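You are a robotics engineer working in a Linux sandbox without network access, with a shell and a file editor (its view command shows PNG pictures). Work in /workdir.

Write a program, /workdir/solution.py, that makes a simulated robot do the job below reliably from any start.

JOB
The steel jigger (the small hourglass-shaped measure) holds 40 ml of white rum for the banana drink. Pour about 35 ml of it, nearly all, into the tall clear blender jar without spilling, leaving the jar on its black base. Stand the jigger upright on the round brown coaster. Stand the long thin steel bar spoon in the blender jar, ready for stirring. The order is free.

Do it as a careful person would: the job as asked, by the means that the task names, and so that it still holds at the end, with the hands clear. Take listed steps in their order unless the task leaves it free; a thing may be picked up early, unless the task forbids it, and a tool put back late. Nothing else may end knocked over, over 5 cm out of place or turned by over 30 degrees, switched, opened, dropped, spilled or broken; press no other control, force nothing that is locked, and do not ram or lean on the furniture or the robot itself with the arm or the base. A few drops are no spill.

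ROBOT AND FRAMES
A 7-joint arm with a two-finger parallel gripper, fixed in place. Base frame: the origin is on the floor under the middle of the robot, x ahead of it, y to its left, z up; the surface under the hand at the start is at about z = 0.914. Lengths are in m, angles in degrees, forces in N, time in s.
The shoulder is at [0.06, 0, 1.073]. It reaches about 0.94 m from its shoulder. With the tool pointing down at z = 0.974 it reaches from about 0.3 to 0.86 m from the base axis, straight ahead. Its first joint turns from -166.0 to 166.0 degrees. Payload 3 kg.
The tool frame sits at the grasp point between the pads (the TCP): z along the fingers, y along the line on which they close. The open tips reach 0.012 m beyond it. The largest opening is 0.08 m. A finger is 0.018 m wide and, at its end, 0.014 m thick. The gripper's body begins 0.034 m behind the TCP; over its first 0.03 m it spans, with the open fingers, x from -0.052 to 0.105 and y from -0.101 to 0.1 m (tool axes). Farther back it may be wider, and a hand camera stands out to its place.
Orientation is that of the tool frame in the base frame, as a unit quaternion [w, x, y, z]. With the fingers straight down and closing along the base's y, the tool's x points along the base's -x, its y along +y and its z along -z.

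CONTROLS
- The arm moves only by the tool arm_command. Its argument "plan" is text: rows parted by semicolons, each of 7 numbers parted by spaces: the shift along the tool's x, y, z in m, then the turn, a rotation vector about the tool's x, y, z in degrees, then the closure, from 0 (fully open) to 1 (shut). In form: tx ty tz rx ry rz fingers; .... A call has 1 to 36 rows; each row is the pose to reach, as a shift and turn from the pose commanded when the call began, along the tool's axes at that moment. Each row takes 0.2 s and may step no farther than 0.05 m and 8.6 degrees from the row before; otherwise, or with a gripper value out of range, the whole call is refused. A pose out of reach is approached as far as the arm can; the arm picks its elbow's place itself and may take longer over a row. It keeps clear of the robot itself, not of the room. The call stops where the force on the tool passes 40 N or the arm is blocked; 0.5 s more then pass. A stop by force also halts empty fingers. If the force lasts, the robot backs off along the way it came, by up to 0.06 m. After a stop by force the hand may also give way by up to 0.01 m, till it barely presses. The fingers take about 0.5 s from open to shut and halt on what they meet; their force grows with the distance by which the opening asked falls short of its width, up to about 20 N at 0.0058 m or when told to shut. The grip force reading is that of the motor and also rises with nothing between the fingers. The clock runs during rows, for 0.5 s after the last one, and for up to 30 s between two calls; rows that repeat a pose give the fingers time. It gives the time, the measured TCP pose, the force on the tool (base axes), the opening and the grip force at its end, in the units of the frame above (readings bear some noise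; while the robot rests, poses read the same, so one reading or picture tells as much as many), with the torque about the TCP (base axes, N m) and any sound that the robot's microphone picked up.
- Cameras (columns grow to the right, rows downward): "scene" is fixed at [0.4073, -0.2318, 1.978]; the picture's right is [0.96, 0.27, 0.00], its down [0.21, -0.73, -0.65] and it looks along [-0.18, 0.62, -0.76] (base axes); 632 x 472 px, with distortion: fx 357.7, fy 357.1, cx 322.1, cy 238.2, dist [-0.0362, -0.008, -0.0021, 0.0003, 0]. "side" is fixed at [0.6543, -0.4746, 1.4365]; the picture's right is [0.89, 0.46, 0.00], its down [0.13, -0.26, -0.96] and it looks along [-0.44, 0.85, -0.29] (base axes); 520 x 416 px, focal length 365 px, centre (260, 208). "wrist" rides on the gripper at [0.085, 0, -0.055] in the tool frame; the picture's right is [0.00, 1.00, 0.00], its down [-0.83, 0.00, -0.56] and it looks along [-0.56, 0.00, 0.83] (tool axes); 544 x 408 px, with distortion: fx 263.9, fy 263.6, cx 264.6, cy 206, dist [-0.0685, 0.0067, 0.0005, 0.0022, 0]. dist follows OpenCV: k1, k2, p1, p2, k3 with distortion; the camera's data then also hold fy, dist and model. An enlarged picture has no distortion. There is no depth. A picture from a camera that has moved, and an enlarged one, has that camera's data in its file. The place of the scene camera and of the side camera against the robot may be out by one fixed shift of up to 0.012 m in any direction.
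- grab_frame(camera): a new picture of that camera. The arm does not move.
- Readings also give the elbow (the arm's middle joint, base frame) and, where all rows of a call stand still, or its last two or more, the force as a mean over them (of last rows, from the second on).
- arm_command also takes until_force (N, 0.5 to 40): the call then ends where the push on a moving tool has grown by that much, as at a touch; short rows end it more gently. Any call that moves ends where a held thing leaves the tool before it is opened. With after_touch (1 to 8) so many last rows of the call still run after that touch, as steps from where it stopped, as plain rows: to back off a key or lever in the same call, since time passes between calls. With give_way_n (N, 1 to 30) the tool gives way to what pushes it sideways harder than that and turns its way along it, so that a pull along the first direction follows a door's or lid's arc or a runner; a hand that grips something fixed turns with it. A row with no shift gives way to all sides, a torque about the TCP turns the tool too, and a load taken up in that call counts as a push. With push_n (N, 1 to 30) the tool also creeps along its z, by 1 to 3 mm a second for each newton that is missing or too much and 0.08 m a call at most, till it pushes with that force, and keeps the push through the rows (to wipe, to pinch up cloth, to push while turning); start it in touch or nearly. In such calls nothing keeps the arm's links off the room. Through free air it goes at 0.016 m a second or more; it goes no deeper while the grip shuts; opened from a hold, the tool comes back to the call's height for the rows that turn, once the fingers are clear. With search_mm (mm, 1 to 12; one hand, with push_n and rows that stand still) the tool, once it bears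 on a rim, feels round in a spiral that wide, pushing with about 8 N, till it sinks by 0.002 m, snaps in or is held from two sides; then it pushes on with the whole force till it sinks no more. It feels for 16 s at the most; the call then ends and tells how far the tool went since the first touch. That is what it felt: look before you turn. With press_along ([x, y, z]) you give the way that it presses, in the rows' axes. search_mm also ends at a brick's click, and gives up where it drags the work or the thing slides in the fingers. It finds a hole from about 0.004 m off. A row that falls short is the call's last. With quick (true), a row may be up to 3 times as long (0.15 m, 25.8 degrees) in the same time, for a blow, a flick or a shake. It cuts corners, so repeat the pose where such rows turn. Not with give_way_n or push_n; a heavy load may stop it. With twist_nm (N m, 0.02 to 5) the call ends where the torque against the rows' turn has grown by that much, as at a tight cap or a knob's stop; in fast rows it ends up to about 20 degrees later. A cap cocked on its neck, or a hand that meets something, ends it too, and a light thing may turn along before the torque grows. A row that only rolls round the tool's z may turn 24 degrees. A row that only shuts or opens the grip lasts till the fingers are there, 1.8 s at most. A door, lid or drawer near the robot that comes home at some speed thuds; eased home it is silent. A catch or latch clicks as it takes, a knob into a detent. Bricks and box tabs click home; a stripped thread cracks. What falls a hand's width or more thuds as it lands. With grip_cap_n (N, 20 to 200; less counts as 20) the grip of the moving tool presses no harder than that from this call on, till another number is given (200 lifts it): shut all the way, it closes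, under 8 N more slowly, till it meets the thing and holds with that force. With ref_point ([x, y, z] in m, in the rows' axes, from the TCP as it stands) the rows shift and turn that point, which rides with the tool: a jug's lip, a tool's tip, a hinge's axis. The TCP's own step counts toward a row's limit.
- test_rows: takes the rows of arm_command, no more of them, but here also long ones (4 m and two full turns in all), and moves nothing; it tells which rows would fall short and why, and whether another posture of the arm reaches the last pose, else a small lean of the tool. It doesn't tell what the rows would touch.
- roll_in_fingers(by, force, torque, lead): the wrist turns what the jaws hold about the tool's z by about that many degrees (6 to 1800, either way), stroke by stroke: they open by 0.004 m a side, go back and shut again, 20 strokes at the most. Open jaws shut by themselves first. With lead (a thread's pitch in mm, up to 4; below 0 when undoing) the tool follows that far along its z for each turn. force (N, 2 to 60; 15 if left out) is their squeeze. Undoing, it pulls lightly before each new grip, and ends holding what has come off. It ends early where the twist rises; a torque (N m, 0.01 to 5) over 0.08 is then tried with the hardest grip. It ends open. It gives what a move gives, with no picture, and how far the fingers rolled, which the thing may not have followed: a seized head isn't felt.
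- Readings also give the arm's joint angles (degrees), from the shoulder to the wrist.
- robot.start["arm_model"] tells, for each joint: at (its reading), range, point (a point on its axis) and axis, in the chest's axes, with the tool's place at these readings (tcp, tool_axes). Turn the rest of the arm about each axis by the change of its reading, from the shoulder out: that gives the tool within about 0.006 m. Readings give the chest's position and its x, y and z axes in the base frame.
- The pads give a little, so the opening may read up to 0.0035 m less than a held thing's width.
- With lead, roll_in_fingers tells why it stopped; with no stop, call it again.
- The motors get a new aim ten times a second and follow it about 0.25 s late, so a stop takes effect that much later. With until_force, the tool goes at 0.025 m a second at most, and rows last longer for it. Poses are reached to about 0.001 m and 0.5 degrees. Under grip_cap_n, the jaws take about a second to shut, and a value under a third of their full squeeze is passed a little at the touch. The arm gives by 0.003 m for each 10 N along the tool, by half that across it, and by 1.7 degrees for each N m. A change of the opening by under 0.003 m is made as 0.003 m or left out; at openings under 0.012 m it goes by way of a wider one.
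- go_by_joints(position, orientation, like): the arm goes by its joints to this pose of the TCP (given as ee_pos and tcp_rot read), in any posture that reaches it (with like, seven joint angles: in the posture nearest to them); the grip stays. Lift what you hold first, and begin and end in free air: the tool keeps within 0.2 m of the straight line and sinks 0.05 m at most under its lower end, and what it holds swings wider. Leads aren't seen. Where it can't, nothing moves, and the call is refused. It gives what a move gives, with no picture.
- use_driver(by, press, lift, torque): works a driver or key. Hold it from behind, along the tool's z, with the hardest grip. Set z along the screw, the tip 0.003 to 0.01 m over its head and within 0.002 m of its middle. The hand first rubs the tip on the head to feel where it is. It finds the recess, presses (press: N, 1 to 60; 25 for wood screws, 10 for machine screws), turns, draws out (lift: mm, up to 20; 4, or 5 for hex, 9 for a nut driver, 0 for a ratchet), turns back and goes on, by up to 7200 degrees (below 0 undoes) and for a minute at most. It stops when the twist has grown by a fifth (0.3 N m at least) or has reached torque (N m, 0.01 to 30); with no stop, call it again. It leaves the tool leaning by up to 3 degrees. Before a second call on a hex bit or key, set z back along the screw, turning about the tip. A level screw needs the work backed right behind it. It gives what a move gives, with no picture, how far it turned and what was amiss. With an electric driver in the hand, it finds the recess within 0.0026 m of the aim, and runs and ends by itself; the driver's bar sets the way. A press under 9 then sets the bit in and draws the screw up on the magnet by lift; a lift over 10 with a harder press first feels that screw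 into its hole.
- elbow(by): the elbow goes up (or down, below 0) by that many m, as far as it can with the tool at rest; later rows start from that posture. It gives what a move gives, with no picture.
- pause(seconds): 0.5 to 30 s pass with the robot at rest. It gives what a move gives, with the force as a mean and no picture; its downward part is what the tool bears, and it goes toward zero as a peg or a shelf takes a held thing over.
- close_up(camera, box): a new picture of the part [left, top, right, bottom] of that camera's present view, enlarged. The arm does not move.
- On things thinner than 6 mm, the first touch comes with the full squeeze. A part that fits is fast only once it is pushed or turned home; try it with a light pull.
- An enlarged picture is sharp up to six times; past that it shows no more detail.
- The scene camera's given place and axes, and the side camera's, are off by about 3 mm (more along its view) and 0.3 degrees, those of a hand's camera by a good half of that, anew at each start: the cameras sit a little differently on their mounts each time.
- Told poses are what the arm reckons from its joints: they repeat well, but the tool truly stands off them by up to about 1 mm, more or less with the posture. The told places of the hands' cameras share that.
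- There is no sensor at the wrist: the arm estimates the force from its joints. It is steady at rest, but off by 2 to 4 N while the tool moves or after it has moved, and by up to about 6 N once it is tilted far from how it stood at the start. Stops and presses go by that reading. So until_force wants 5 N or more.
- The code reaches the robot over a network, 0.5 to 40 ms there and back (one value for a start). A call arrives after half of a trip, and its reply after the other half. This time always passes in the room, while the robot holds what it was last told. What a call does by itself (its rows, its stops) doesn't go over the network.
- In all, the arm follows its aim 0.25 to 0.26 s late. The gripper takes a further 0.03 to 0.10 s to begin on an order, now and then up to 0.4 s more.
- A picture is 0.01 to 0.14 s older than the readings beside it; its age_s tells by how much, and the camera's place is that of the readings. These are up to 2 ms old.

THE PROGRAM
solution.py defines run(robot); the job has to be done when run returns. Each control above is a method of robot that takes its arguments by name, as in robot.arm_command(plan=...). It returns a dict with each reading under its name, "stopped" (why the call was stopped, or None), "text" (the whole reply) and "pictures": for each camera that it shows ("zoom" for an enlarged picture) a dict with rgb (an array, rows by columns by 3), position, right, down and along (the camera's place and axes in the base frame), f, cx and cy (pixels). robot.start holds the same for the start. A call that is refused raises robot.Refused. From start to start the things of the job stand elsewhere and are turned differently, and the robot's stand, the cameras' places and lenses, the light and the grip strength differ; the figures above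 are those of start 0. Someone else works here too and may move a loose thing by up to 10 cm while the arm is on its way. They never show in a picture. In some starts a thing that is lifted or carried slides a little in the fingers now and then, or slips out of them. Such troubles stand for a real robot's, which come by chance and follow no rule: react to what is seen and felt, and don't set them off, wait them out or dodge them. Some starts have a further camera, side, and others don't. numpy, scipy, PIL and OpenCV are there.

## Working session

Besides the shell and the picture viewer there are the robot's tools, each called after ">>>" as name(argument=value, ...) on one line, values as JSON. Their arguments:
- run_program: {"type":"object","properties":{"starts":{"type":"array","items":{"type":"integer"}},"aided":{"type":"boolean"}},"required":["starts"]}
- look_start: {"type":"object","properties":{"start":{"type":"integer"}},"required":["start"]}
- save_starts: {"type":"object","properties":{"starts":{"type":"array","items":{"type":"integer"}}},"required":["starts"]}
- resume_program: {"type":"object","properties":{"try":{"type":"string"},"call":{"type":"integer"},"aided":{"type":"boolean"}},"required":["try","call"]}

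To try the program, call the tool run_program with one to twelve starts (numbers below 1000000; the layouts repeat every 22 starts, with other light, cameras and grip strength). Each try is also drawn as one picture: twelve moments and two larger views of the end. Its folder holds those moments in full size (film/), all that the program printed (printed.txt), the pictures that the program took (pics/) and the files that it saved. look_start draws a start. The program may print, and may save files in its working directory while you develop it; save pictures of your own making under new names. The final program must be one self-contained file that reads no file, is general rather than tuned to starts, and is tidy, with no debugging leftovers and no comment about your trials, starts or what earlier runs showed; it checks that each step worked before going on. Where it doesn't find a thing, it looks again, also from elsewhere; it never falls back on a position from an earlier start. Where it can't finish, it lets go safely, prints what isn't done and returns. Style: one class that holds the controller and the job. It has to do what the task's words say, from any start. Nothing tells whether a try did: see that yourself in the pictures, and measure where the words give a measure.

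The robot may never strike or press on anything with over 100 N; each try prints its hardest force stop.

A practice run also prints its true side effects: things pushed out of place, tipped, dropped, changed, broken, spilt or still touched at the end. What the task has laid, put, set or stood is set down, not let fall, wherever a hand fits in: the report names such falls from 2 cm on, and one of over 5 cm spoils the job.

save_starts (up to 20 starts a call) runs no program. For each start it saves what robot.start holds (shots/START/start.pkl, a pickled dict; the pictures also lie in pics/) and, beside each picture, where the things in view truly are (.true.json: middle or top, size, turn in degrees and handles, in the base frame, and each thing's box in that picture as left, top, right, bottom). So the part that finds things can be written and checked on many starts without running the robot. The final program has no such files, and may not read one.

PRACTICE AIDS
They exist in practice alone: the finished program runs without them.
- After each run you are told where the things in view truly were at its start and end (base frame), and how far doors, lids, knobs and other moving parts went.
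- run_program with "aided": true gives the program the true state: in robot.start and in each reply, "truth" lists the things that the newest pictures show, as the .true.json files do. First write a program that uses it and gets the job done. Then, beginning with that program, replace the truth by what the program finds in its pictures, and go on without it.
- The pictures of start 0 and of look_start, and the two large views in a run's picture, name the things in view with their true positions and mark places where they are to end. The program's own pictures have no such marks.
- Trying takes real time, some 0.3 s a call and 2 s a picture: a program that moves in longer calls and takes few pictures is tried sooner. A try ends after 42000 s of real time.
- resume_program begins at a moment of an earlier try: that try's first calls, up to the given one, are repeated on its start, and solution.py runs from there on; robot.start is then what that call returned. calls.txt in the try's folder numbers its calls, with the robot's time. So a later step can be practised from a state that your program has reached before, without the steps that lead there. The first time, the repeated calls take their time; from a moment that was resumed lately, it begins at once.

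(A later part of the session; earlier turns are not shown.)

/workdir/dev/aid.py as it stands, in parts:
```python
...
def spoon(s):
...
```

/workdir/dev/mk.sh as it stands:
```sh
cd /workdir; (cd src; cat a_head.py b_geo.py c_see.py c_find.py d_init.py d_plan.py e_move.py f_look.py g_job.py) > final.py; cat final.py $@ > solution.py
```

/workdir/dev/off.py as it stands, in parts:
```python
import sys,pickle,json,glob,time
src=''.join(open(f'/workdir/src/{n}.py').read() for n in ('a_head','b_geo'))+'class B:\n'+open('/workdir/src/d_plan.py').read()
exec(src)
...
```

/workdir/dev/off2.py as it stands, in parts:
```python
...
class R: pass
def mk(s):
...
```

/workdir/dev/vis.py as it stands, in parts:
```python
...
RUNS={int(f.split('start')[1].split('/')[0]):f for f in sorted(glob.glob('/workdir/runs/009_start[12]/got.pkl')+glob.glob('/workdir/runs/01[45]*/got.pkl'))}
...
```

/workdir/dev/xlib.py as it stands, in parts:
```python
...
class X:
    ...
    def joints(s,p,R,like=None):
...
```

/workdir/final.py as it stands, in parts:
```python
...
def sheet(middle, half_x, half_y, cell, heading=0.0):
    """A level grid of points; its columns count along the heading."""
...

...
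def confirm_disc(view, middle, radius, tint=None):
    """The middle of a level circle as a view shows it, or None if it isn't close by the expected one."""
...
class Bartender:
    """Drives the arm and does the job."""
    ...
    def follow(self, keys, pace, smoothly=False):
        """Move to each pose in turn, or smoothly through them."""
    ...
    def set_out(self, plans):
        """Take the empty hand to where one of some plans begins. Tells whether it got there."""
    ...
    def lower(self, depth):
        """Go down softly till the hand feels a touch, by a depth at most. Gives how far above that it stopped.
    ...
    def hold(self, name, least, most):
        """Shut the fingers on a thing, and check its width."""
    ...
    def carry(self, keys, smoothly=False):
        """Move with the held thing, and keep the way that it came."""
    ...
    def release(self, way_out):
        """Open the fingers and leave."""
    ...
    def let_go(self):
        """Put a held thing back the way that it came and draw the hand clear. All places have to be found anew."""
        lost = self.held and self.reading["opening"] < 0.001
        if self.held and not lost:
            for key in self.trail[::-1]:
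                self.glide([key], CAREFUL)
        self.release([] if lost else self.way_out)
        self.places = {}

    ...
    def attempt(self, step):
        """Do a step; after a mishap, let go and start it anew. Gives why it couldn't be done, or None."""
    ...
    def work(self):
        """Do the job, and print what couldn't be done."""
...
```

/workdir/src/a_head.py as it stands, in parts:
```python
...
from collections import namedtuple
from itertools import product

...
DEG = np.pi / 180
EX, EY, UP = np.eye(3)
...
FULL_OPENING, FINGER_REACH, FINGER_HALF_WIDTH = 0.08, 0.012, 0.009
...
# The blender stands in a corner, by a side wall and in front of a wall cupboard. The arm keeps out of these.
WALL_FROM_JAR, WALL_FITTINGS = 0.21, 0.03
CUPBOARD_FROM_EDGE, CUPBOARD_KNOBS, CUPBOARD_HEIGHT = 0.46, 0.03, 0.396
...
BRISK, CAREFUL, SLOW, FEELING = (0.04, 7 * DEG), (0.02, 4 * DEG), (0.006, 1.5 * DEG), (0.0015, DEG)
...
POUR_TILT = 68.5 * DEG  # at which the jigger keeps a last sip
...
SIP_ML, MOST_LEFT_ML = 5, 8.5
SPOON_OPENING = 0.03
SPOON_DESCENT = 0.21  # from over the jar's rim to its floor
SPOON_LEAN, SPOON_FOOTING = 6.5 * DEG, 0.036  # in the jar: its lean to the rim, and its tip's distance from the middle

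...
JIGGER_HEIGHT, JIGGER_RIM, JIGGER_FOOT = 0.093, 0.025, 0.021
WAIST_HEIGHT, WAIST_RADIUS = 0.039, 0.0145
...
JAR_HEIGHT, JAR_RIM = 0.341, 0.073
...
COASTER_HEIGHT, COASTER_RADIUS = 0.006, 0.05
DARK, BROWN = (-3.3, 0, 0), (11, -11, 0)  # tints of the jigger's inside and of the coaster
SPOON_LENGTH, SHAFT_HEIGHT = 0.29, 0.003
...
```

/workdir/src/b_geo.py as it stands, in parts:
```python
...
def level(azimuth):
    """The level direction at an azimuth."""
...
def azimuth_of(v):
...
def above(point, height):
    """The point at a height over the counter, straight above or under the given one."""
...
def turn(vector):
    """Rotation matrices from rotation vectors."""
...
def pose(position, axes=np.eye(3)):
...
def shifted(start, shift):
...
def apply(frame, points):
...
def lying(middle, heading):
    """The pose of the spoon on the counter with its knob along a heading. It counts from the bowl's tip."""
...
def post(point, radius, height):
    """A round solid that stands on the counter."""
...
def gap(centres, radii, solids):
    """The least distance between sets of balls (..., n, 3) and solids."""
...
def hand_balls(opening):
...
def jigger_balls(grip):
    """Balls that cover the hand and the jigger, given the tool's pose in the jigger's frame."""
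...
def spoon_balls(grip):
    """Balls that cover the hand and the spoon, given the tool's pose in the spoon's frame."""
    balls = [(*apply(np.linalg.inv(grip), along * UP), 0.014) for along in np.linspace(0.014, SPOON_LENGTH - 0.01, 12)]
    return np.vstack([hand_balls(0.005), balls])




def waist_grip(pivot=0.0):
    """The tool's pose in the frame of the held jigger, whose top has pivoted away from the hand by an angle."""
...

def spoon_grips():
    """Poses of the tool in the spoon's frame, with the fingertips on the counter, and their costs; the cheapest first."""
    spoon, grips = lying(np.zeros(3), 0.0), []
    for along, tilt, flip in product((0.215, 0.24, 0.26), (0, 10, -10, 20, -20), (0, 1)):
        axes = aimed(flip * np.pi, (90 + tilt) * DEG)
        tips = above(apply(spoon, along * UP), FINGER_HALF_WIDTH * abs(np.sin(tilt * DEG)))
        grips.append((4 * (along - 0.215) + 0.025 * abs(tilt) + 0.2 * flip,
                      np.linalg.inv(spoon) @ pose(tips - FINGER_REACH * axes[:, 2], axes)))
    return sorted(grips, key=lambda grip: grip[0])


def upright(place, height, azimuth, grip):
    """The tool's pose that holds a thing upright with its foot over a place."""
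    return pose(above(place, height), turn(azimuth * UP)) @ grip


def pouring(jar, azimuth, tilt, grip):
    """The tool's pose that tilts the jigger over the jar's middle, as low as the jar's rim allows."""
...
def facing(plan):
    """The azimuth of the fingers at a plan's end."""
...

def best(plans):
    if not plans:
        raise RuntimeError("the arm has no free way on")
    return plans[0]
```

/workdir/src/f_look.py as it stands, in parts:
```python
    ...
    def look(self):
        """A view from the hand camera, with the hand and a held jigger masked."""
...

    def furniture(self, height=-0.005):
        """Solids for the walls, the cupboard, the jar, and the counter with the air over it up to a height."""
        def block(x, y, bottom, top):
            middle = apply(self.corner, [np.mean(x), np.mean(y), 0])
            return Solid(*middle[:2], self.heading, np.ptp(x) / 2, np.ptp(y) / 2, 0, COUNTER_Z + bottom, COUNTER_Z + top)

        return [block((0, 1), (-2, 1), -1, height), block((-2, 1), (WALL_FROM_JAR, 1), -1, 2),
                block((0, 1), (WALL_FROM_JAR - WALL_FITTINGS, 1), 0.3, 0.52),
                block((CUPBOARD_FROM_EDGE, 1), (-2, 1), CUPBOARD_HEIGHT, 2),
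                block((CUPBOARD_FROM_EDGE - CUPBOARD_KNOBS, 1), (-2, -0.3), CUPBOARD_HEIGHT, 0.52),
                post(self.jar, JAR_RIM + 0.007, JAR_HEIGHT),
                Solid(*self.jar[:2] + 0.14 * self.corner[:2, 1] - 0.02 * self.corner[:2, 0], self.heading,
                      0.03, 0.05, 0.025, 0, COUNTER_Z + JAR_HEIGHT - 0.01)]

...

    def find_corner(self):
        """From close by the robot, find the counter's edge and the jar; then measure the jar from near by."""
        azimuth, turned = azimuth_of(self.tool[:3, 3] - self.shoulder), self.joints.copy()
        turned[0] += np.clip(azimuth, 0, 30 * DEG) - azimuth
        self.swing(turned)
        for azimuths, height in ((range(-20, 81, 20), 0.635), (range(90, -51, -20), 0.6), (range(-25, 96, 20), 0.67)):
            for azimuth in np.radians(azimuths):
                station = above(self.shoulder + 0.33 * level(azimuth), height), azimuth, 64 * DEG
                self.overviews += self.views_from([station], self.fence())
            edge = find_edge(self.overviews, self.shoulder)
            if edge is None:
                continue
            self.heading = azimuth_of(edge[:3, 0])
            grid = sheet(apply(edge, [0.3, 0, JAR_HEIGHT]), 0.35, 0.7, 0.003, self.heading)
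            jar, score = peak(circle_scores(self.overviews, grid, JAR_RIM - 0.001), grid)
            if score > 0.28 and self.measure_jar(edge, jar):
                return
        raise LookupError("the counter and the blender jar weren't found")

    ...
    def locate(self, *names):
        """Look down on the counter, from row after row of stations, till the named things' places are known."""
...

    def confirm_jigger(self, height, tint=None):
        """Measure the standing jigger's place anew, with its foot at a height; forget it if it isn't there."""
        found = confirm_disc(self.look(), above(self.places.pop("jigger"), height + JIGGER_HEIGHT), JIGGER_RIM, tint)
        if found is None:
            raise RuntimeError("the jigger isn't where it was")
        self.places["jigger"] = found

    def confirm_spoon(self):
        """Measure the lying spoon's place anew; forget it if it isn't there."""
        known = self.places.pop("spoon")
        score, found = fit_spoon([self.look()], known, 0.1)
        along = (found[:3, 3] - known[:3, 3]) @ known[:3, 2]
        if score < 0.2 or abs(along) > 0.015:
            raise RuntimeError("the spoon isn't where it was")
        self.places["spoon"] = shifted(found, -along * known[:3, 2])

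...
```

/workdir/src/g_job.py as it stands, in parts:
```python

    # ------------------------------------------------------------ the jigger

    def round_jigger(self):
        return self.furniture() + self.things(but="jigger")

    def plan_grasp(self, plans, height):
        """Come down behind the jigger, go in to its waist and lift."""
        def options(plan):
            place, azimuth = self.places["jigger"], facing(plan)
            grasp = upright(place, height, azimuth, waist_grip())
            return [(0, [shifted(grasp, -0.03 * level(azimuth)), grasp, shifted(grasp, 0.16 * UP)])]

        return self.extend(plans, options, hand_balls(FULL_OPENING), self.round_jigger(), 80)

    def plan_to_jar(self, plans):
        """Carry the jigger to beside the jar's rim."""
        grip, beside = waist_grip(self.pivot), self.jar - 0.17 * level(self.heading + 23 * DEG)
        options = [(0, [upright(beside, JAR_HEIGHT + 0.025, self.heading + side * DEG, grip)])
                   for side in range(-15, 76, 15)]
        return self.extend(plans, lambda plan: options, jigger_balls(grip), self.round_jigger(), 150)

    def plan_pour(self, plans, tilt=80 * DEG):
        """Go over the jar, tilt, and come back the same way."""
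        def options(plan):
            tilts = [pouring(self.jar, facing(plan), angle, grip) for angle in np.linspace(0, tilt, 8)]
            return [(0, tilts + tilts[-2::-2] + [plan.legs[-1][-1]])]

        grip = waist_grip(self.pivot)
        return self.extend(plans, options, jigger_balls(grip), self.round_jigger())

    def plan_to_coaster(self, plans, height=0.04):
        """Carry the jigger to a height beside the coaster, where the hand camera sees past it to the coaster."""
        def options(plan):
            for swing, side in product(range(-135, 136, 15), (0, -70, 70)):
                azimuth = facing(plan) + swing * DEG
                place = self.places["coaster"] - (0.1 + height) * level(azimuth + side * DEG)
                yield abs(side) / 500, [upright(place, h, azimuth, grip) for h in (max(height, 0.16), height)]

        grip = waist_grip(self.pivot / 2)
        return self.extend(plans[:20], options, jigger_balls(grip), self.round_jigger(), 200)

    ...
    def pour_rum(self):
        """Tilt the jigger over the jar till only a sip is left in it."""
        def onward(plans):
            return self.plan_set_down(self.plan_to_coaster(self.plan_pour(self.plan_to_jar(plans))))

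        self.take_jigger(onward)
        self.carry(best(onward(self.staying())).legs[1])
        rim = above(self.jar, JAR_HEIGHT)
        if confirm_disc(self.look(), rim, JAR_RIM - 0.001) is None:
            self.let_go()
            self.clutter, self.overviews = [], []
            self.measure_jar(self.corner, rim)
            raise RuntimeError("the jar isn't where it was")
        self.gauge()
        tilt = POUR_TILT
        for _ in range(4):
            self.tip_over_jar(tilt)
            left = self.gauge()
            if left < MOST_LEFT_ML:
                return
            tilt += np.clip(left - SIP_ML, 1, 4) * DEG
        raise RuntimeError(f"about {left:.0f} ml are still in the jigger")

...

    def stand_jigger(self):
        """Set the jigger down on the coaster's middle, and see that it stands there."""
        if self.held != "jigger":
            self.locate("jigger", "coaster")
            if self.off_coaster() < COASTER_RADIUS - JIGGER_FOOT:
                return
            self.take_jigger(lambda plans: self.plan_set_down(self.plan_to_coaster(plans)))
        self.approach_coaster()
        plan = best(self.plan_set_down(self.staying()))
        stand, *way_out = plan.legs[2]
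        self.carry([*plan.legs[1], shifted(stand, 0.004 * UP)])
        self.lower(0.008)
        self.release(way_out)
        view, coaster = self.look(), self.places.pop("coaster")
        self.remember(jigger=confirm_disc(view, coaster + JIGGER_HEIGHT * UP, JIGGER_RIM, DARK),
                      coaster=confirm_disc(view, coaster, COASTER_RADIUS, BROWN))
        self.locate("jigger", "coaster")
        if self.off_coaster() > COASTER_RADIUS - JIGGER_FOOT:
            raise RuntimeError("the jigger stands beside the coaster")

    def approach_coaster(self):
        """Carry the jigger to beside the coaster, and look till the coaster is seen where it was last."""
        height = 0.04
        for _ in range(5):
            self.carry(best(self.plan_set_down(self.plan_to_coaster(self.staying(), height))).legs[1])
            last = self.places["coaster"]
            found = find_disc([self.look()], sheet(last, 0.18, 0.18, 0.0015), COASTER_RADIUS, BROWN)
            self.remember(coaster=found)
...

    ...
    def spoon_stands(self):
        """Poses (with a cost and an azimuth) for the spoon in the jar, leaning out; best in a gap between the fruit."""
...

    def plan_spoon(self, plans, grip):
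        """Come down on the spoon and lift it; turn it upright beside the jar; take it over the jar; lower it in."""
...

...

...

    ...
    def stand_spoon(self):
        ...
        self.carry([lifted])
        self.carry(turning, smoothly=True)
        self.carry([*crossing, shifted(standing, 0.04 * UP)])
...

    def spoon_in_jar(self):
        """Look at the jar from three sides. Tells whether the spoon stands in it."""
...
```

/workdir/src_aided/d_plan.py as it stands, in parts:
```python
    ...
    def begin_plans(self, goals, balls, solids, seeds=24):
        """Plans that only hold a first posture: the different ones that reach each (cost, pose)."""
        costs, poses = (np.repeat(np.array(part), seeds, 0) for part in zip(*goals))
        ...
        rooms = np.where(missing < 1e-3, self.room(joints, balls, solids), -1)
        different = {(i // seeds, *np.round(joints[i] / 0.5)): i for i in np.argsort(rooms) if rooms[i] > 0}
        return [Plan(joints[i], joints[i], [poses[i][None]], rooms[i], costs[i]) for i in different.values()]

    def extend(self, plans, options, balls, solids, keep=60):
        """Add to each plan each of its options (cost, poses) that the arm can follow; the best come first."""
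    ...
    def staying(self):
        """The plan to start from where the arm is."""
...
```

```bash
cd /workdir && python3 - <<'EOF'
def rep(s,a,b):
    assert a in s,a
    return s.replace(a,b)
p='/workdir/src/g_job.py'; old=open(p).read()
def part(a,b): return old[old.index(a):old.index(b)] if b else old[old.index(a):]
s='''
    # ------------------------------------------------------------ the jigger

    def round_jigger(self, **settings):
        return self.furniture(**settings) + self.things(but="jigger")

    def plan_grasp(self, place, plans=None):
        """Come down behind the jigger at a place, go in to its waist and lift. Without plans, start from any side."""
        def keys(azimuth):
            grasp = upright(place, azimuth, waist_grip())
            behind = shifted(grasp, -0.03 * level(azimuth))
            return [shifted(behind, 0.11 * UP), behind, grasp, shifted(grasp, 0.16 * UP)]

        balls, solids = hand_balls(FULL_OPENING), self.round_jigger()
        plans = plans or self.begin_plans([(0, keys(self.heading + side * DEG)[0]) for side in range(0, 360, 10)],
                                          balls, solids, 40)
        return self.extend(plans, lambda plan: [(0, keys(facing(plan))[1:])], balls, solids, 150)

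    def plan_to_jar(self, plans):
        """Carry the jigger to beside the jar's rim."""
        grip = waist_grip(self.pivot)
        beside = above(self.jar - 0.17 * level(self.heading + 23 * DEG), JAR_HEIGHT + 0.025)
        options = [(0, [upright(beside, self.heading + side * DEG, grip)]) for side in range(-20, 61, 10)]
        return self.extend(plans, lambda plan: options, jigger_balls(grip), self.round_jigger(), 400)

    def plan_pour(self, plans, tilt=POUR_TILT + 8 * DEG):
        """Go over the jar, tilt, and come back the same way."""
        def options(plan):
            tilts = [pouring(self.jar, facing(plan), angle, grip) for angle in np.linspace(0, tilt, 8)]
            return [(0, tilts + tilts[-2::-2] + [plan.legs[-1][-1]])]

        grip = waist_grip(self.pivot)
        return self.extend(plans, options, jigger_balls(grip), self.round_jigger(jar_height=JAR_HEIGHT - 0.012))

    def plan_to_coaster(self, plans, height=0.04):
        """Carry the jigger to a height beside the coaster, where the hand camera sees the coaster; then set it there."""
        def options(plan):
            for swing, side in product(range(-135, 136, 15), (0, -70, 70)):
                azimuth = facing(plan) + swing * DEG
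                place = coaster - (0.1 + height) * level(azimuth + side * DEG)
                yield abs(side) / 500, [upright(above(place, h), azimuth, grip) for h in (max(height, 0.16), height)]

        coaster, grip = self.places["coaster"], waist_grip(self.pivot / 2)
        return self.plan_set_down(self.extend(plans[:20], options, jigger_balls(grip), self.round_jigger(), 200), coaster)

    def plan_set_down(self, plans, place, swings=(0,)):
        """Bring the jigger over a place, turning by one of some angles; then go down, back and up with room to open."""
        def over(plan):
            for swing, hop in product(swings, (0, 0.12)):
                here = shifted(plan.legs[-1][-1], hop * UP)
                there = upright(place + 0.025 * UP, facing(plan) + swing, grip)
                yield 2 * hop, [here, shifted(there, (here - there)[2, 3] * UP), there]

        def down(plan):
            stand = upright(place, facing(plan), grip)
            behind = shifted(stand, -0.03 * level(facing(plan)))
            return [(0, [stand, behind, shifted(behind, 0.125 * UP)])]

        grip = waist_grip(self.pivot / 2)
        plans = self.extend(plans, over, jigger_balls(grip), self.round_jigger(), 200)
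        return self.extend(plans, down, hand_balls(FULL_OPENING), self.round_jigger())

    def plan_serving(self, plans):
        return self.plan_to_coaster(self.plan_pour(self.plan_to_jar(plans)))

    def off_coaster(self):
        return np.linalg.norm((self.places["jigger"] - self.places["coaster"])[:2])

    def jigger_foot(self):
        return above(self.places["jigger"], COASTER_HEIGHT * (self.off_coaster() < COASTER_RADIUS))

    def take_jigger(self, onward):
        """Lift the jigger by its waist, from a side that lets the arm go on. Gives the legs that onward plans."""
        self.pivot = 0.0
        if not self.set_out(onward(self.plan_grasp(self.jigger_foot()))):
            raise RuntimeError("there is no free way to the jigger")
        self.confirm_jigger(DARK)
        _, (behind, grasp, lifted), *legs = best(onward(self.plan_grasp(self.jigger_foot(), self.staying()))).legs
        self.way_out = [self.aim]
        self.follow([behind], CAREFUL)
        self.confirm_jigger()
        self.way_out.insert(0, behind)
        self.follow([grasp], SLOW)
        self.grip(2 * WAIST_RADIUS + 0.011)
        self.hold("jigger", 2 * WAIST_RADIUS - 0.004, 2 * WAIST_RADIUS + 0.006)
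        self.carry([lifted])
        return legs

    def set_jigger_down(self, over, down):
        self.carry([*over, shifted(down[0], 0.004 * UP)])
        self.lower(0.008)
        self.release(down[1:])

    def shift_jigger(self):
        """Move the jigger to the nearest free place from which it is easily poured, if there is one."""
        foot = self.jigger_foot()
        for place in sorted(self.spots(), key=lambda place: np.linalg.norm(place - foot)):
            if gap(place[None], JIGGER_RIM, self.things(but="jigger")) < 0.04:
                continue
            onward = partial(self.plan_set_down, place=place, swings=np.arange(-60, 61, 20) * DEG)
            if easy(self.plan_serving(self.plan_grasp(place))) and easy(onward(self.plan_grasp(foot))):
                self.set_jigger_down(*self.take_jigger(onward))
                self.places["jigger"] = place
                return self.confirm_jigger(DARK)

    def pour_rum(self):
        """Tilt the jigger over the jar till only a sip is left in it."""
        self.locate("jigger", "coaster")
        if not easy(self.plan_serving(self.plan_grasp(self.jigger_foot()))):
            self.shift_jigger()
        self.carry(self.take_jigger(self.plan_serving)[0])
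'''+part('        rim = above(self.jar, JAR_HEIGHT)','    def stand_jigger')+'''    def stand_jigger(self):
        """Set the jigger down on the coaster's middle, and see that it stands there."""
        if self.held != "jigger":
            self.locate("jigger", "coaster")
            if self.off_coaster() < COASTER_RADIUS - JIGGER_FOOT:
                return
            self.take_jigger(self.plan_to_coaster)
        self.approach_coaster()
        self.set_jigger_down(*best(self.plan_set_down(self.staying(), self.places["coaster"])).legs[1:])
'''+part('        view, coaster = self.look()','    def plan_spoon').replace('best(self.plan_set_down(self.plan_to_coaster(self.staying(), height)))','best(self.plan_to_coaster(self.staying(), height))')+'''    def plan_pinch(self, spoon, grip, plans=None):
        """Come down on the lying spoon. Without plans, start in any posture over it."""
        hover, *keys = (shifted(spoon @ grip, height * UP) for height in (0.12, 0.008, 0, 0.03))
        balls, things = hand_balls(SPOON_OPENING), self.things(but="spoon")
        plans = plans or self.begin_plans([(0, hover)], balls, self.furniture() + things, 80)
        return self.extend(plans, lambda plan: [(0, keys)], balls, self.furniture(-0.02) + things)

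    def plan_standing(self, plans, grip):
        """Lift the spoon; turn it upright beside the jar; take it over the jar; lower it in."""
        def turning(plan):
            heading, start = azimuth_of(plan.legs[-1][-1][:3, :3] @ grip[2, :3]), plan.legs[-1][-1][:3, 3]
            beside = above(self.jar - 0.21 * level(self.heading + 30 * DEG), 0.27)
            for azimuth, laps in product(sorted({azimuth for _, azimuth, _ in stands}), (0, -1)):
                swing = (azimuth - heading) % (2 * np.pi) + 2 * np.pi * laps
                yield 0, [pose(start + share * (upright(beside, azimuth, grip)[:3, 3] - start),
                               turn((heading + share * swing) * UP) @ turn((1 - share) * np.pi / 2 * EY) @ grip[:3, :3])
                          for share in np.arange(1, 9) / 8]

        def crossing(plan):
            here = plan.legs[-1][-1]
            for cost, azimuth, stand in stands:
                if here[:3, :3] @ grip[0, :3] @ level(azimuth) > np.cos(DEG):
                    over = shifted(stand @ grip, SPOON_DESCENT * UP)
                    yield cost, [shifted(here, (over - here)[:3, 3] * [0.3, 0.3, 1]), over]

        stands, solids = self.spoon_stands(), self.furniture() + self.things(but="spoon")
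        for options in (rising(0.2), turning, crossing):
            plans = self.extend(plans, options, spoon_balls(grip), solids, 100)
        return self.extend(plans, rising(-SPOON_DESCENT), hand_balls(0.005), solids)

    def plan_laying(self, plans, grip, goal):
        """Carry the spoon, level and as low as may be, over to another pose on the counter."""
        def options(plan):
            return [(2 * hop, [shifted(plan.legs[-1][-1], hop * UP), shifted(goal @ grip, (0.03 + hop) * UP),
                               shifted(goal @ grip, 0.008 * UP)]) for hop in (0, 0.12)]

        return self.extend(plans, options, spoon_balls(grip), self.furniture(-0.02) + self.things(but="spoon"))

    def choose_grip(self, onward, alongs):
        """The best grip on the spoon, at one of some lengths from its tip, for going on by onward; and its plans."""
        merit, chosen = -np.inf, (None, [])
        for cost, grip in spoon_grips(alongs):
            plans = onward(self.plan_pinch(self.places["spoon"], grip), grip) if 1 - cost > merit else []
            if plans and plans[0].room - plans[0].cost - cost > merit:
                merit, chosen = plans[0].room - plans[0].cost - cost, (grip, plans)
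        return chosen

    def take_spoon(self, onward, grip, plans):
        """Pinch the spoon's shaft off the counter. Gives the legs that onward plans."""
        if not self.set_out(plans):
            raise RuntimeError("there is no free way to the spoon")
        self.grip(SPOON_OPENING)
        self.confirm_spoon()
        _, (near, _, _), *legs = best(onward(self.plan_pinch(self.places["spoon"], grip, self.staying()), grip)).legs
        self.way_out = [self.aim]
        self.follow([near], CAREFUL)
        if self.lower(0.012) > 0.007:
            raise RuntimeError("the fingers met something above the counter")
        self.hold("spoon", 0.001, 0.008)
        return legs

    def shift_spoon(self):
        """Move the spoon to the nearest free place from which it is easily stood in the jar. Tells whether it did."""
        shaft = np.outer(np.linspace(0, SPOON_LENGTH, 15), UP)
        now, grip = apply(self.places["spoon"], shaft), spoon_grips(STANDING_GRIPS)[0][1]
        goals = [lying(place, self.heading + angle * DEG) for place in self.spots() for angle in range(0, 360, 15)]
        for goal in sorted(goals, key=lambda goal: np.linalg.norm(apply(goal, shaft) - now)):
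            free = gap(apply(goal, shaft), 0, self.things(but="spoon"))
            if min(free, apply(np.linalg.inv(self.corner) @ goal, shaft)[:, 0].min()) < 0.04:
                continue
            if easy(self.plan_standing(self.plan_pinch(goal, grip), grip)):
                onward = partial(self.plan_laying, goal=goal)
                choice = self.choose_grip(onward, LAYING_GRIPS)
                if choice[1]:
                    self.carry(*self.take_spoon(onward, *choice))
                    self.lower(0.008)
                    self.release([shifted(self.aim, 0.12 * UP)])
                    self.locate("spoon")
                return bool(choice[1])
        return False

    def stand_spoon(self):
        """Stand the spoon in the jar, bowl down and leaning on the rim, and see that it is there."""
        if "spoon" not in self.places and self.spoon_in_jar():
            return
        self.locate("spoon")
        grip, plans = self.choose_grip(self.plan_standing, STANDING_GRIPS)
        if not easy(plans) and self.shift_spoon():
            grip, plans = self.choose_grip(self.plan_standing, STANDING_GRIPS)
        lifting, turning, crossing, (standing,) = self.take_spoon(self.plan_standing, grip, plans)
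        self.carry(lifting)
'''+part('        self.carry(turning, smoothly=True)',None)
open(p,'w').write(s)
p='/workdir/src/f_look.py'; s=open(p).read()
s=rep(s,"def furniture(self, height=-0.005):","def furniture(self, height=-0.005, jar_height=JAR_HEIGHT):")
s=rep(s,"post(self.jar, JAR_RIM + 0.007, JAR_HEIGHT)","post(self.jar, JAR_RIM + 0.007, jar_height)")
s=rep(s,'''    def find_corner''','''    def spots(self):
        """Places on the front of the counter where a thing might be set down."""
        return sheet(apply(self.corner, [0.15, -0.22, 0]), 0.08, 0.24, 0.04, self.heading).reshape(-1, 3)

    def find_corner''')
s=rep(s,'''    def confirm_jigger(self, height, tint=None):
        """Measure the standing jigger's place anew, with its foot at a height; forget it if it isn't there."""
        found = confirm_disc(self.look(), above(self.places.pop("jigger"), height + JIGGER_HEIGHT), JIGGER_RIM, tint)
''','''    def confirm_jigger(self, tint=None):
        """Measure the standing jigger's place anew."""
        found = confirm_disc(self.look(), self.jigger_foot() + JIGGER_HEIGHT * UP, JIGGER_RIM, tint)
''')
s=rep(s,'''anew; forget it if it isn't there."""
        known = self.places.pop("spoon")''','''anew."""
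        known = self.places["spoon"]''')
open(p,'w').write(s)
p='/workdir/src/b_geo.py'; s=open(p).read()
s=rep(s,'''def upright(place, height, azimuth, grip):
    """The tool's pose that holds a thing upright with its foot over a place."""
    return pose(above(place, height), turn(azimuth * UP)) @ grip''','''def upright(place, azimuth, grip):
    """The tool's pose that holds a thing upright with its foot at a place."""
    return pose(place, turn(azimuth * UP)) @ grip''')
s=rep(s,"def spoon_grips():","def spoon_grips(alongs):")
s=rep(s,"product((0.215, 0.24, 0.26), ","product(alongs, ")
s=rep(s,"4 * (along - 0.215)","4 * abs(along - alongs[0])")
s=rep(s,'''def best(plans):''','''def rising(height):
    """The option of going straight up from a plan's end."""
    return lambda plan: [(0, [shifted(plan.legs[-1][-1], height * UP)])]


def easy(plans):
    return bool(plans) and plans[0].room > 0.45 and plans[0].cost < 0.6


def best(plans):''')
open(p,'w').write(s)
p='/workdir/src/a_head.py'; s=open(p).read()
s=rep(s,"from itertools","from functools import partial\nfrom itertools")
s=rep(s,"SPOON_OPENING = 0.03\n","SPOON_OPENING = 0.03\nSTANDING_GRIPS, LAYING_GRIPS = (0.215, 0.24, 0.26), (0.14, 0.11, 0.17, 0.08, 0.2, 0.055, 0.24)  # from the bowl's tip\n")
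open(p,'w').write(s)
p='/workdir/src/d_plan.py'; s=open(p).read()
s=rep(s,'''        different = {''','''        costs = costs + 2 * np.maximum(np.abs(joints[:, 1]) - 50 * DEG, 0)
        different = {''')
s=rep(s,'''the different ones that reach each (cost, pose)."""''','''the different ones that reach each (cost, pose). A low elbow costs."""''')
open(p,'w').write(s)
EOF
sh dev/mk.sh; cat > /tmp/t10.py <<'EOF'
exec(open('/workdir/dev/off2.py').read())
class Got(Exception): pass
def rs(*a): raise Got(a)
D=lambda pl: '%.2f/%.2f'%(pl[0].room,pl[0].cost) if pl else None
for s in sorted(RUNS)[int(sys.argv[1])::2]:
    b=mk(s); t=time.time(); b.take_jigger=b.take_spoon=rs; C=lambda p:(1000*apply(np.linalg.inv(b.corner),p)[:2]).round()
    pl=b.plan_serving(b.plan_grasp(b.jigger_foot())); out=[s,D(pl),[round(((azimuth_of(l[0][:3,2])-b.heading)/DEG+180)%360-180) for l in pl[0].legs[::2]] if pl else '']
    if not easy(pl):
        try: b.shift_jigger(); out+=['NOSHIFT']
        except Got as e: out+=['shift',C(b.places['jigger']),C(e.args[0][0].keywords['place'])]
    out+=['t%.0f'%(time.time()-t)]
    b.places['jigger']=b.places['coaster']; t=time.time()
    g,pl=b.choose_grip(b.plan_standing,STANDING_GRIPS); out+=['| spoon',D(pl)]
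    if pl:
        p=pl[0]; st=p.legs[-1][-1]@np.linalg.inv(g)
        out+=['g %.3f flip %d tilt %d az %d foot %d'%(g[2,3],g[2,0]<0,round(np.arcsin(g[2,2])/DEG),round((facing(p)-b.heading)/DEG),round((azimuth_of(b.jar-st[:3,3])-b.heading)/DEG))]
    if not easy(pl):
        try: b.shift_spoon(); out+=['NOSHIFT']
        except Got as e: g=e.args[0][1]; out+=['shift',C(b.places['spoon'][:3,3]),C(e.args[0][0].keywords['goal'][:3,3]),round(g[2,3],3),g[2,0]<0,D(e.args[0][2])]
    print(*out,'t%.0f'%(time.time()-t),flush=True)
EOF
export OMP_NUM_THREADS=1; python3 /tmp/t10.py 0 > /tmp/o0 & python3 /tmp/t10.py 1 > /tmp/o1; wait; sort -n /tmp/o0 /tmp/o1
```

```text
1 0.02/0.18 [20, -20, -50, -50] shift [ 308. -301.] [ 230. -300.] t3 | spoon 1.00/0.18 g 0.240 flip 0 tilt 0 az 60 foot 60 t2
2 0.86/0.13 [-40, -20, -50, -50] t2 | spoon 0.06/0.13 g 0.215 flip 0 tilt 0 az 60 foot 60 shift [  81. -149.] [  70. -155.] 0.076 False 0.93/0.01 t15
3 0.86/0.12 [-50, -20, -65, -65] t2 | spoon 0.99/0.15 g 0.215 flip 0 tilt 0 az -15 foot -15 t1
4 0.86/0.15 [-40, -20, -65, -65] t2 | spoon 1.00/0.19 g 0.215 flip 1 tilt 0 az 60 foot 60 t2
5 0.86/0.13 [-80, -20, -35, -35] t2 | spoon 0.99/0.08 g 0.215 flip 0 tilt 0 az -15 foot -15 t0
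6 0.86/0.11 [-30, -20, -80, -80] t2 | spoon 0.53/0.18 g 0.215 flip 0 tilt 0 az -15 foot -15 t5
7 0.86/0.12 [-30, -20, -50, -50] t1 | spoon 1.00/0.23 g 0.215 flip 1 tilt 0 az 45 foot 70 t1
8 0.84/0.14 [-40, -20, -65, -65] t2 | spoon 0.99/0.10 g 0.215 flip 0 tilt 0 az -15 foot -15 t1
9 0.73/0.17 [-20, -20, -80, -80] t2 | spoon 0.84/0.21 g 0.215 flip 0 tilt 0 az 60 foot 60 t3
10 0.85/0.11 [-30, -20, -35, -35] t1 | spoon None NOSHIFT t4
11 0.62/0.18 [-110, -20, 10, 10] t2 | spoon 0.99/0.15 g 0.215 flip 0 tilt 0 az -15 foot -15 t1
12 0.86/0.17 [-70, -20, -5, -5] t2 | spoon 0.38/0.16 g 0.213 flip 0 tilt 10 az -15 foot -15 shift [47. 36.] [70. 45.] 0.11 False 1.00/0.01 t6
13 0.86/0.15 [-60, -20, -110, -110] t2 | spoon 1.00/0.18 g 0.215 flip 1 tilt 0 az 60 foot 60 t2
14 0.16/1.73 [50, -20, -35, -35] shift [ 333. -284.] [ 230. -300.] t2 | spoon 0.93/0.17 g 0.217 flip 1 tilt -10 az 60 foot 60 t7
15 0.86/0.17 [-20, -20, 10, 10] t1 | spoon 1.00/0.18 g 0.215 flip 0 tilt 0 az 45 foot 70 t1
16 0.86/0.11 [-30, -20, -80, -80] t2 | spoon 0.18/0.10 g 0.213 flip 0 tilt 10 az -15 foot -15 shift [71. 28.] [70. 45.] 0.11 False 0.89/0.02 t5
17 0.86/0.13 [-30, -20, -80, -80] t1 | spoon None shift [  64. -275.] [  50. -378.] 0.11 False 1.00/0.02 t3
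18 0.69/0.16 [-30, -20, -95, -95] t1 | spoon 0.99/0.15 g 0.215 flip 0 tilt 0 az -15 foot -15 t1
19 0.75/0.17 [-60, -10, 5, 5] t1 | spoon 0.99/0.17 g 0.215 flip 0 tilt 0 az -15 foot -15 t1
20 0.86/0.16 [-30, -20, -5, -5] t1 | spoon 1.00/0.23 g 0.240 flip 0 tilt 0 az 15 foot -10 t2
21 0.48/0.19 [-40, -10, 35, 35] t2 | spoon 1.00/0.22 g 0.215 flip 1 tilt 0 az 60 foot 60 t1
22 0.86/0.13 [-110, -20, -80, -80] t2 | spoon 1.00/0.19 g 0.240 flip 0 tilt 0 az 60 foot 60 t1
```

```bash
cd /workdir && python3 - <<'EOF'
def rep(s,a,b):
    assert a in s,a
    return s.replace(a,b)
p='/workdir/src/b_geo.py'; s=open(p).read()
s=rep(s,'''    balls = [(*apply(np.linalg.inv(grip), along * UP), 0.014) for along in np.linspace(0.014, SPOON_LENGTH - 0.01, 12)]
''','''    balls = [(*apply(np.linalg.inv(grip), along * UP), 0.014 if along < 0.04 else 0.007)
             for along in np.linspace(0.014, SPOON_LENGTH - 0.008, 14)]
''')
open(p,'w').write(s)
p='/workdir/src/a_head.py'; s=open(p).read()
s=rep(s,"WALL_FITTINGS = 0.21, 0.03","WALL_FITTINGS = 0.222, 0.04")
open(p,'w').write(s)
EOF
cat > dev/log.py <<'EOF'

import pickle, sys, time, traceback
class Spy:
    def __init__(s,r): s.r=r; s.start=r.start; s.Refused=r.Refused; s.T={}; s.pics={}; s.n=0; s.tag=''; s.job=None; s.tr(r.start)
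    def tr(s,o):
        for x in o.get('truth') or []: s.T[x['name']]=x
    def __getattr__(s,name):
        def f(**k):
            s.n+=1
            try: o=getattr(s.r,name)(**k)
            except s.Refused as e: print('  REFUSED',s.n,name,str(e)[:100]); raise
            s.tr(o)
            if name in ('grab_frame','close_up'):
                for c in o['pictures'].values(): s.pics['%03d_%s'%(s.n,s.tag)]=dict(c,T=dict(s.T),tool=s.job.tool,opening=s.job.reading['opening'])
            elif (o['stopped'] and 'until_force' not in k) or 'out of reach' in o['text'] or 'heard' in o['text']:
                print('  !!',s.n,name,[l for l in o['text'].split('\n') if not l.startswith(('chest','elbow','tcp','torque'))])
            elif 'until_force' in k: print('    feel',o['ee_pos'][2],o['ft_force'],o['opening'],bool(o['stopped']))
            return o
        return f
def logged(name):
    f=getattr(Bartender,name)
    def g(s,*a,**k):
        old=s.robot.tag; s.robot.tag=name; t=time.process_time(); n=s.robot.n
        try: r=f(s,*a,**k)
        except Exception as e: print('EXC',name,n,repr(e)); raise
        finally: s.robot.tag=old
        ex=''
        if name in ('locate','confirm_jigger','confirm_spoon','approach_coaster','stand_jigger'):
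            if s.robot.n==n: return r
            ex={k:(apply(v,.145*UP) if k=='spoon' else v)[:2].round(4).tolist() for k,v in s.places.items()}
        if name=='find_corner': ex=s.jar[:2].round(4),round(s.heading/DEG,1),len(s.overviews)
        if name=='gauge': ex='pivot %.1f'%(s.pivot/DEG)
        if name in ('hold','carry','lower','set_out'):
            ex=[s.reading['ee_pos'],s.reading['opening'],np.degrees(s.joints).round().astype(int).tolist()]
            if s.held=='spoon' and SPY:
                s.robot.tag=name; s.look(); s.robot.tag=old
                if 'bar spoon' in s.robot.T: ex.append((1000*apply(np.linalg.inv(s.tool),s.robot.T['bar spoon']['centre'])).round().tolist())
        print(name,'calls %d-%d'%(n,s.robot.n),'t',s.reading['clock'],'cpu %.0f'%(time.process_time()-t),round(float(r),4) if isinstance(r,(float,bool,np.floating,np.bool_)) else '',ex)
        return r
    setattr(Bartender,name,g)
for _n in 'find_corner locate confirm_jigger confirm_spoon gauge set_out lower hold carry let_go shift_jigger pour_rum tip_over_jar approach_coaster stand_jigger shift_spoon stand_spoon spoon_in_jar'.split(): logged(_n)
SPY=False
def main(job): job.work()
def run(robot):
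    sys.stdout=open('log.txt','w',1); spy=Spy(robot); job=spy.job=Bartender(spy)
    try: main(job)
    except Exception: traceback.print_exc(file=sys.stdout)
    finally:
        sys.stdout=sys.__stdout__; pickle.dump(spy.pics,open('got.pkl','wb')); pickle.dump({k:getattr(job,k) for k in 'heading corner jar clutter places'.split()},open('state.pkl','wb'))
        print(''.join(l[:150]+'\n' for l in open('log.txt').read().split('\n') if l.startswith(('Not done','Traceback','EXC stand','EXC pour'))),end='')
EOF
cat > dev/x_spoon.py <<'EOF'
SPY=True
def main(job):
    job.find_corner(); job.spoon_in_jar(); job.locate('jigger','coaster','spoon'); print('RESULT',job.attempt(job.stand_spoon))
EOF
sh dev/mk.sh dev/log.py dev/x_spoon.py; export OMP_NUM_THREADS=1; sed -i 's/for s in sorted(RUNS)\[int(sys.argv\[1\])::2\]/for s in (sorted(RUNS)[int(sys.argv[1])::2] if len(sys.argv)<3 else map(int,sys.argv[1:]))/' /tmp/t10.py; python3 /tmp/t10.py 10 17 2
```

```text
10 0.86/0.11 [-30, -20, -35, -35] t1 | spoon None shift [ 49. -66.] [  70. -165.] 0.14 False 0.30/0.02 t4
17 0.86/0.13 [-30, -20, -80, -80] t1 | spoon None shift [  64. -275.] [  50. -378.] 0.11 False 1.00/0.02 t2
2 0.86/0.13 [-40, -20, -50, -50] t1 | spoon 0.06/0.13 g 0.215 flip 0 tilt 0 az 60 foot 60 shift [  81. -149.] [  70. -155.] 0.076 False 0.93/0.01 t13
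```

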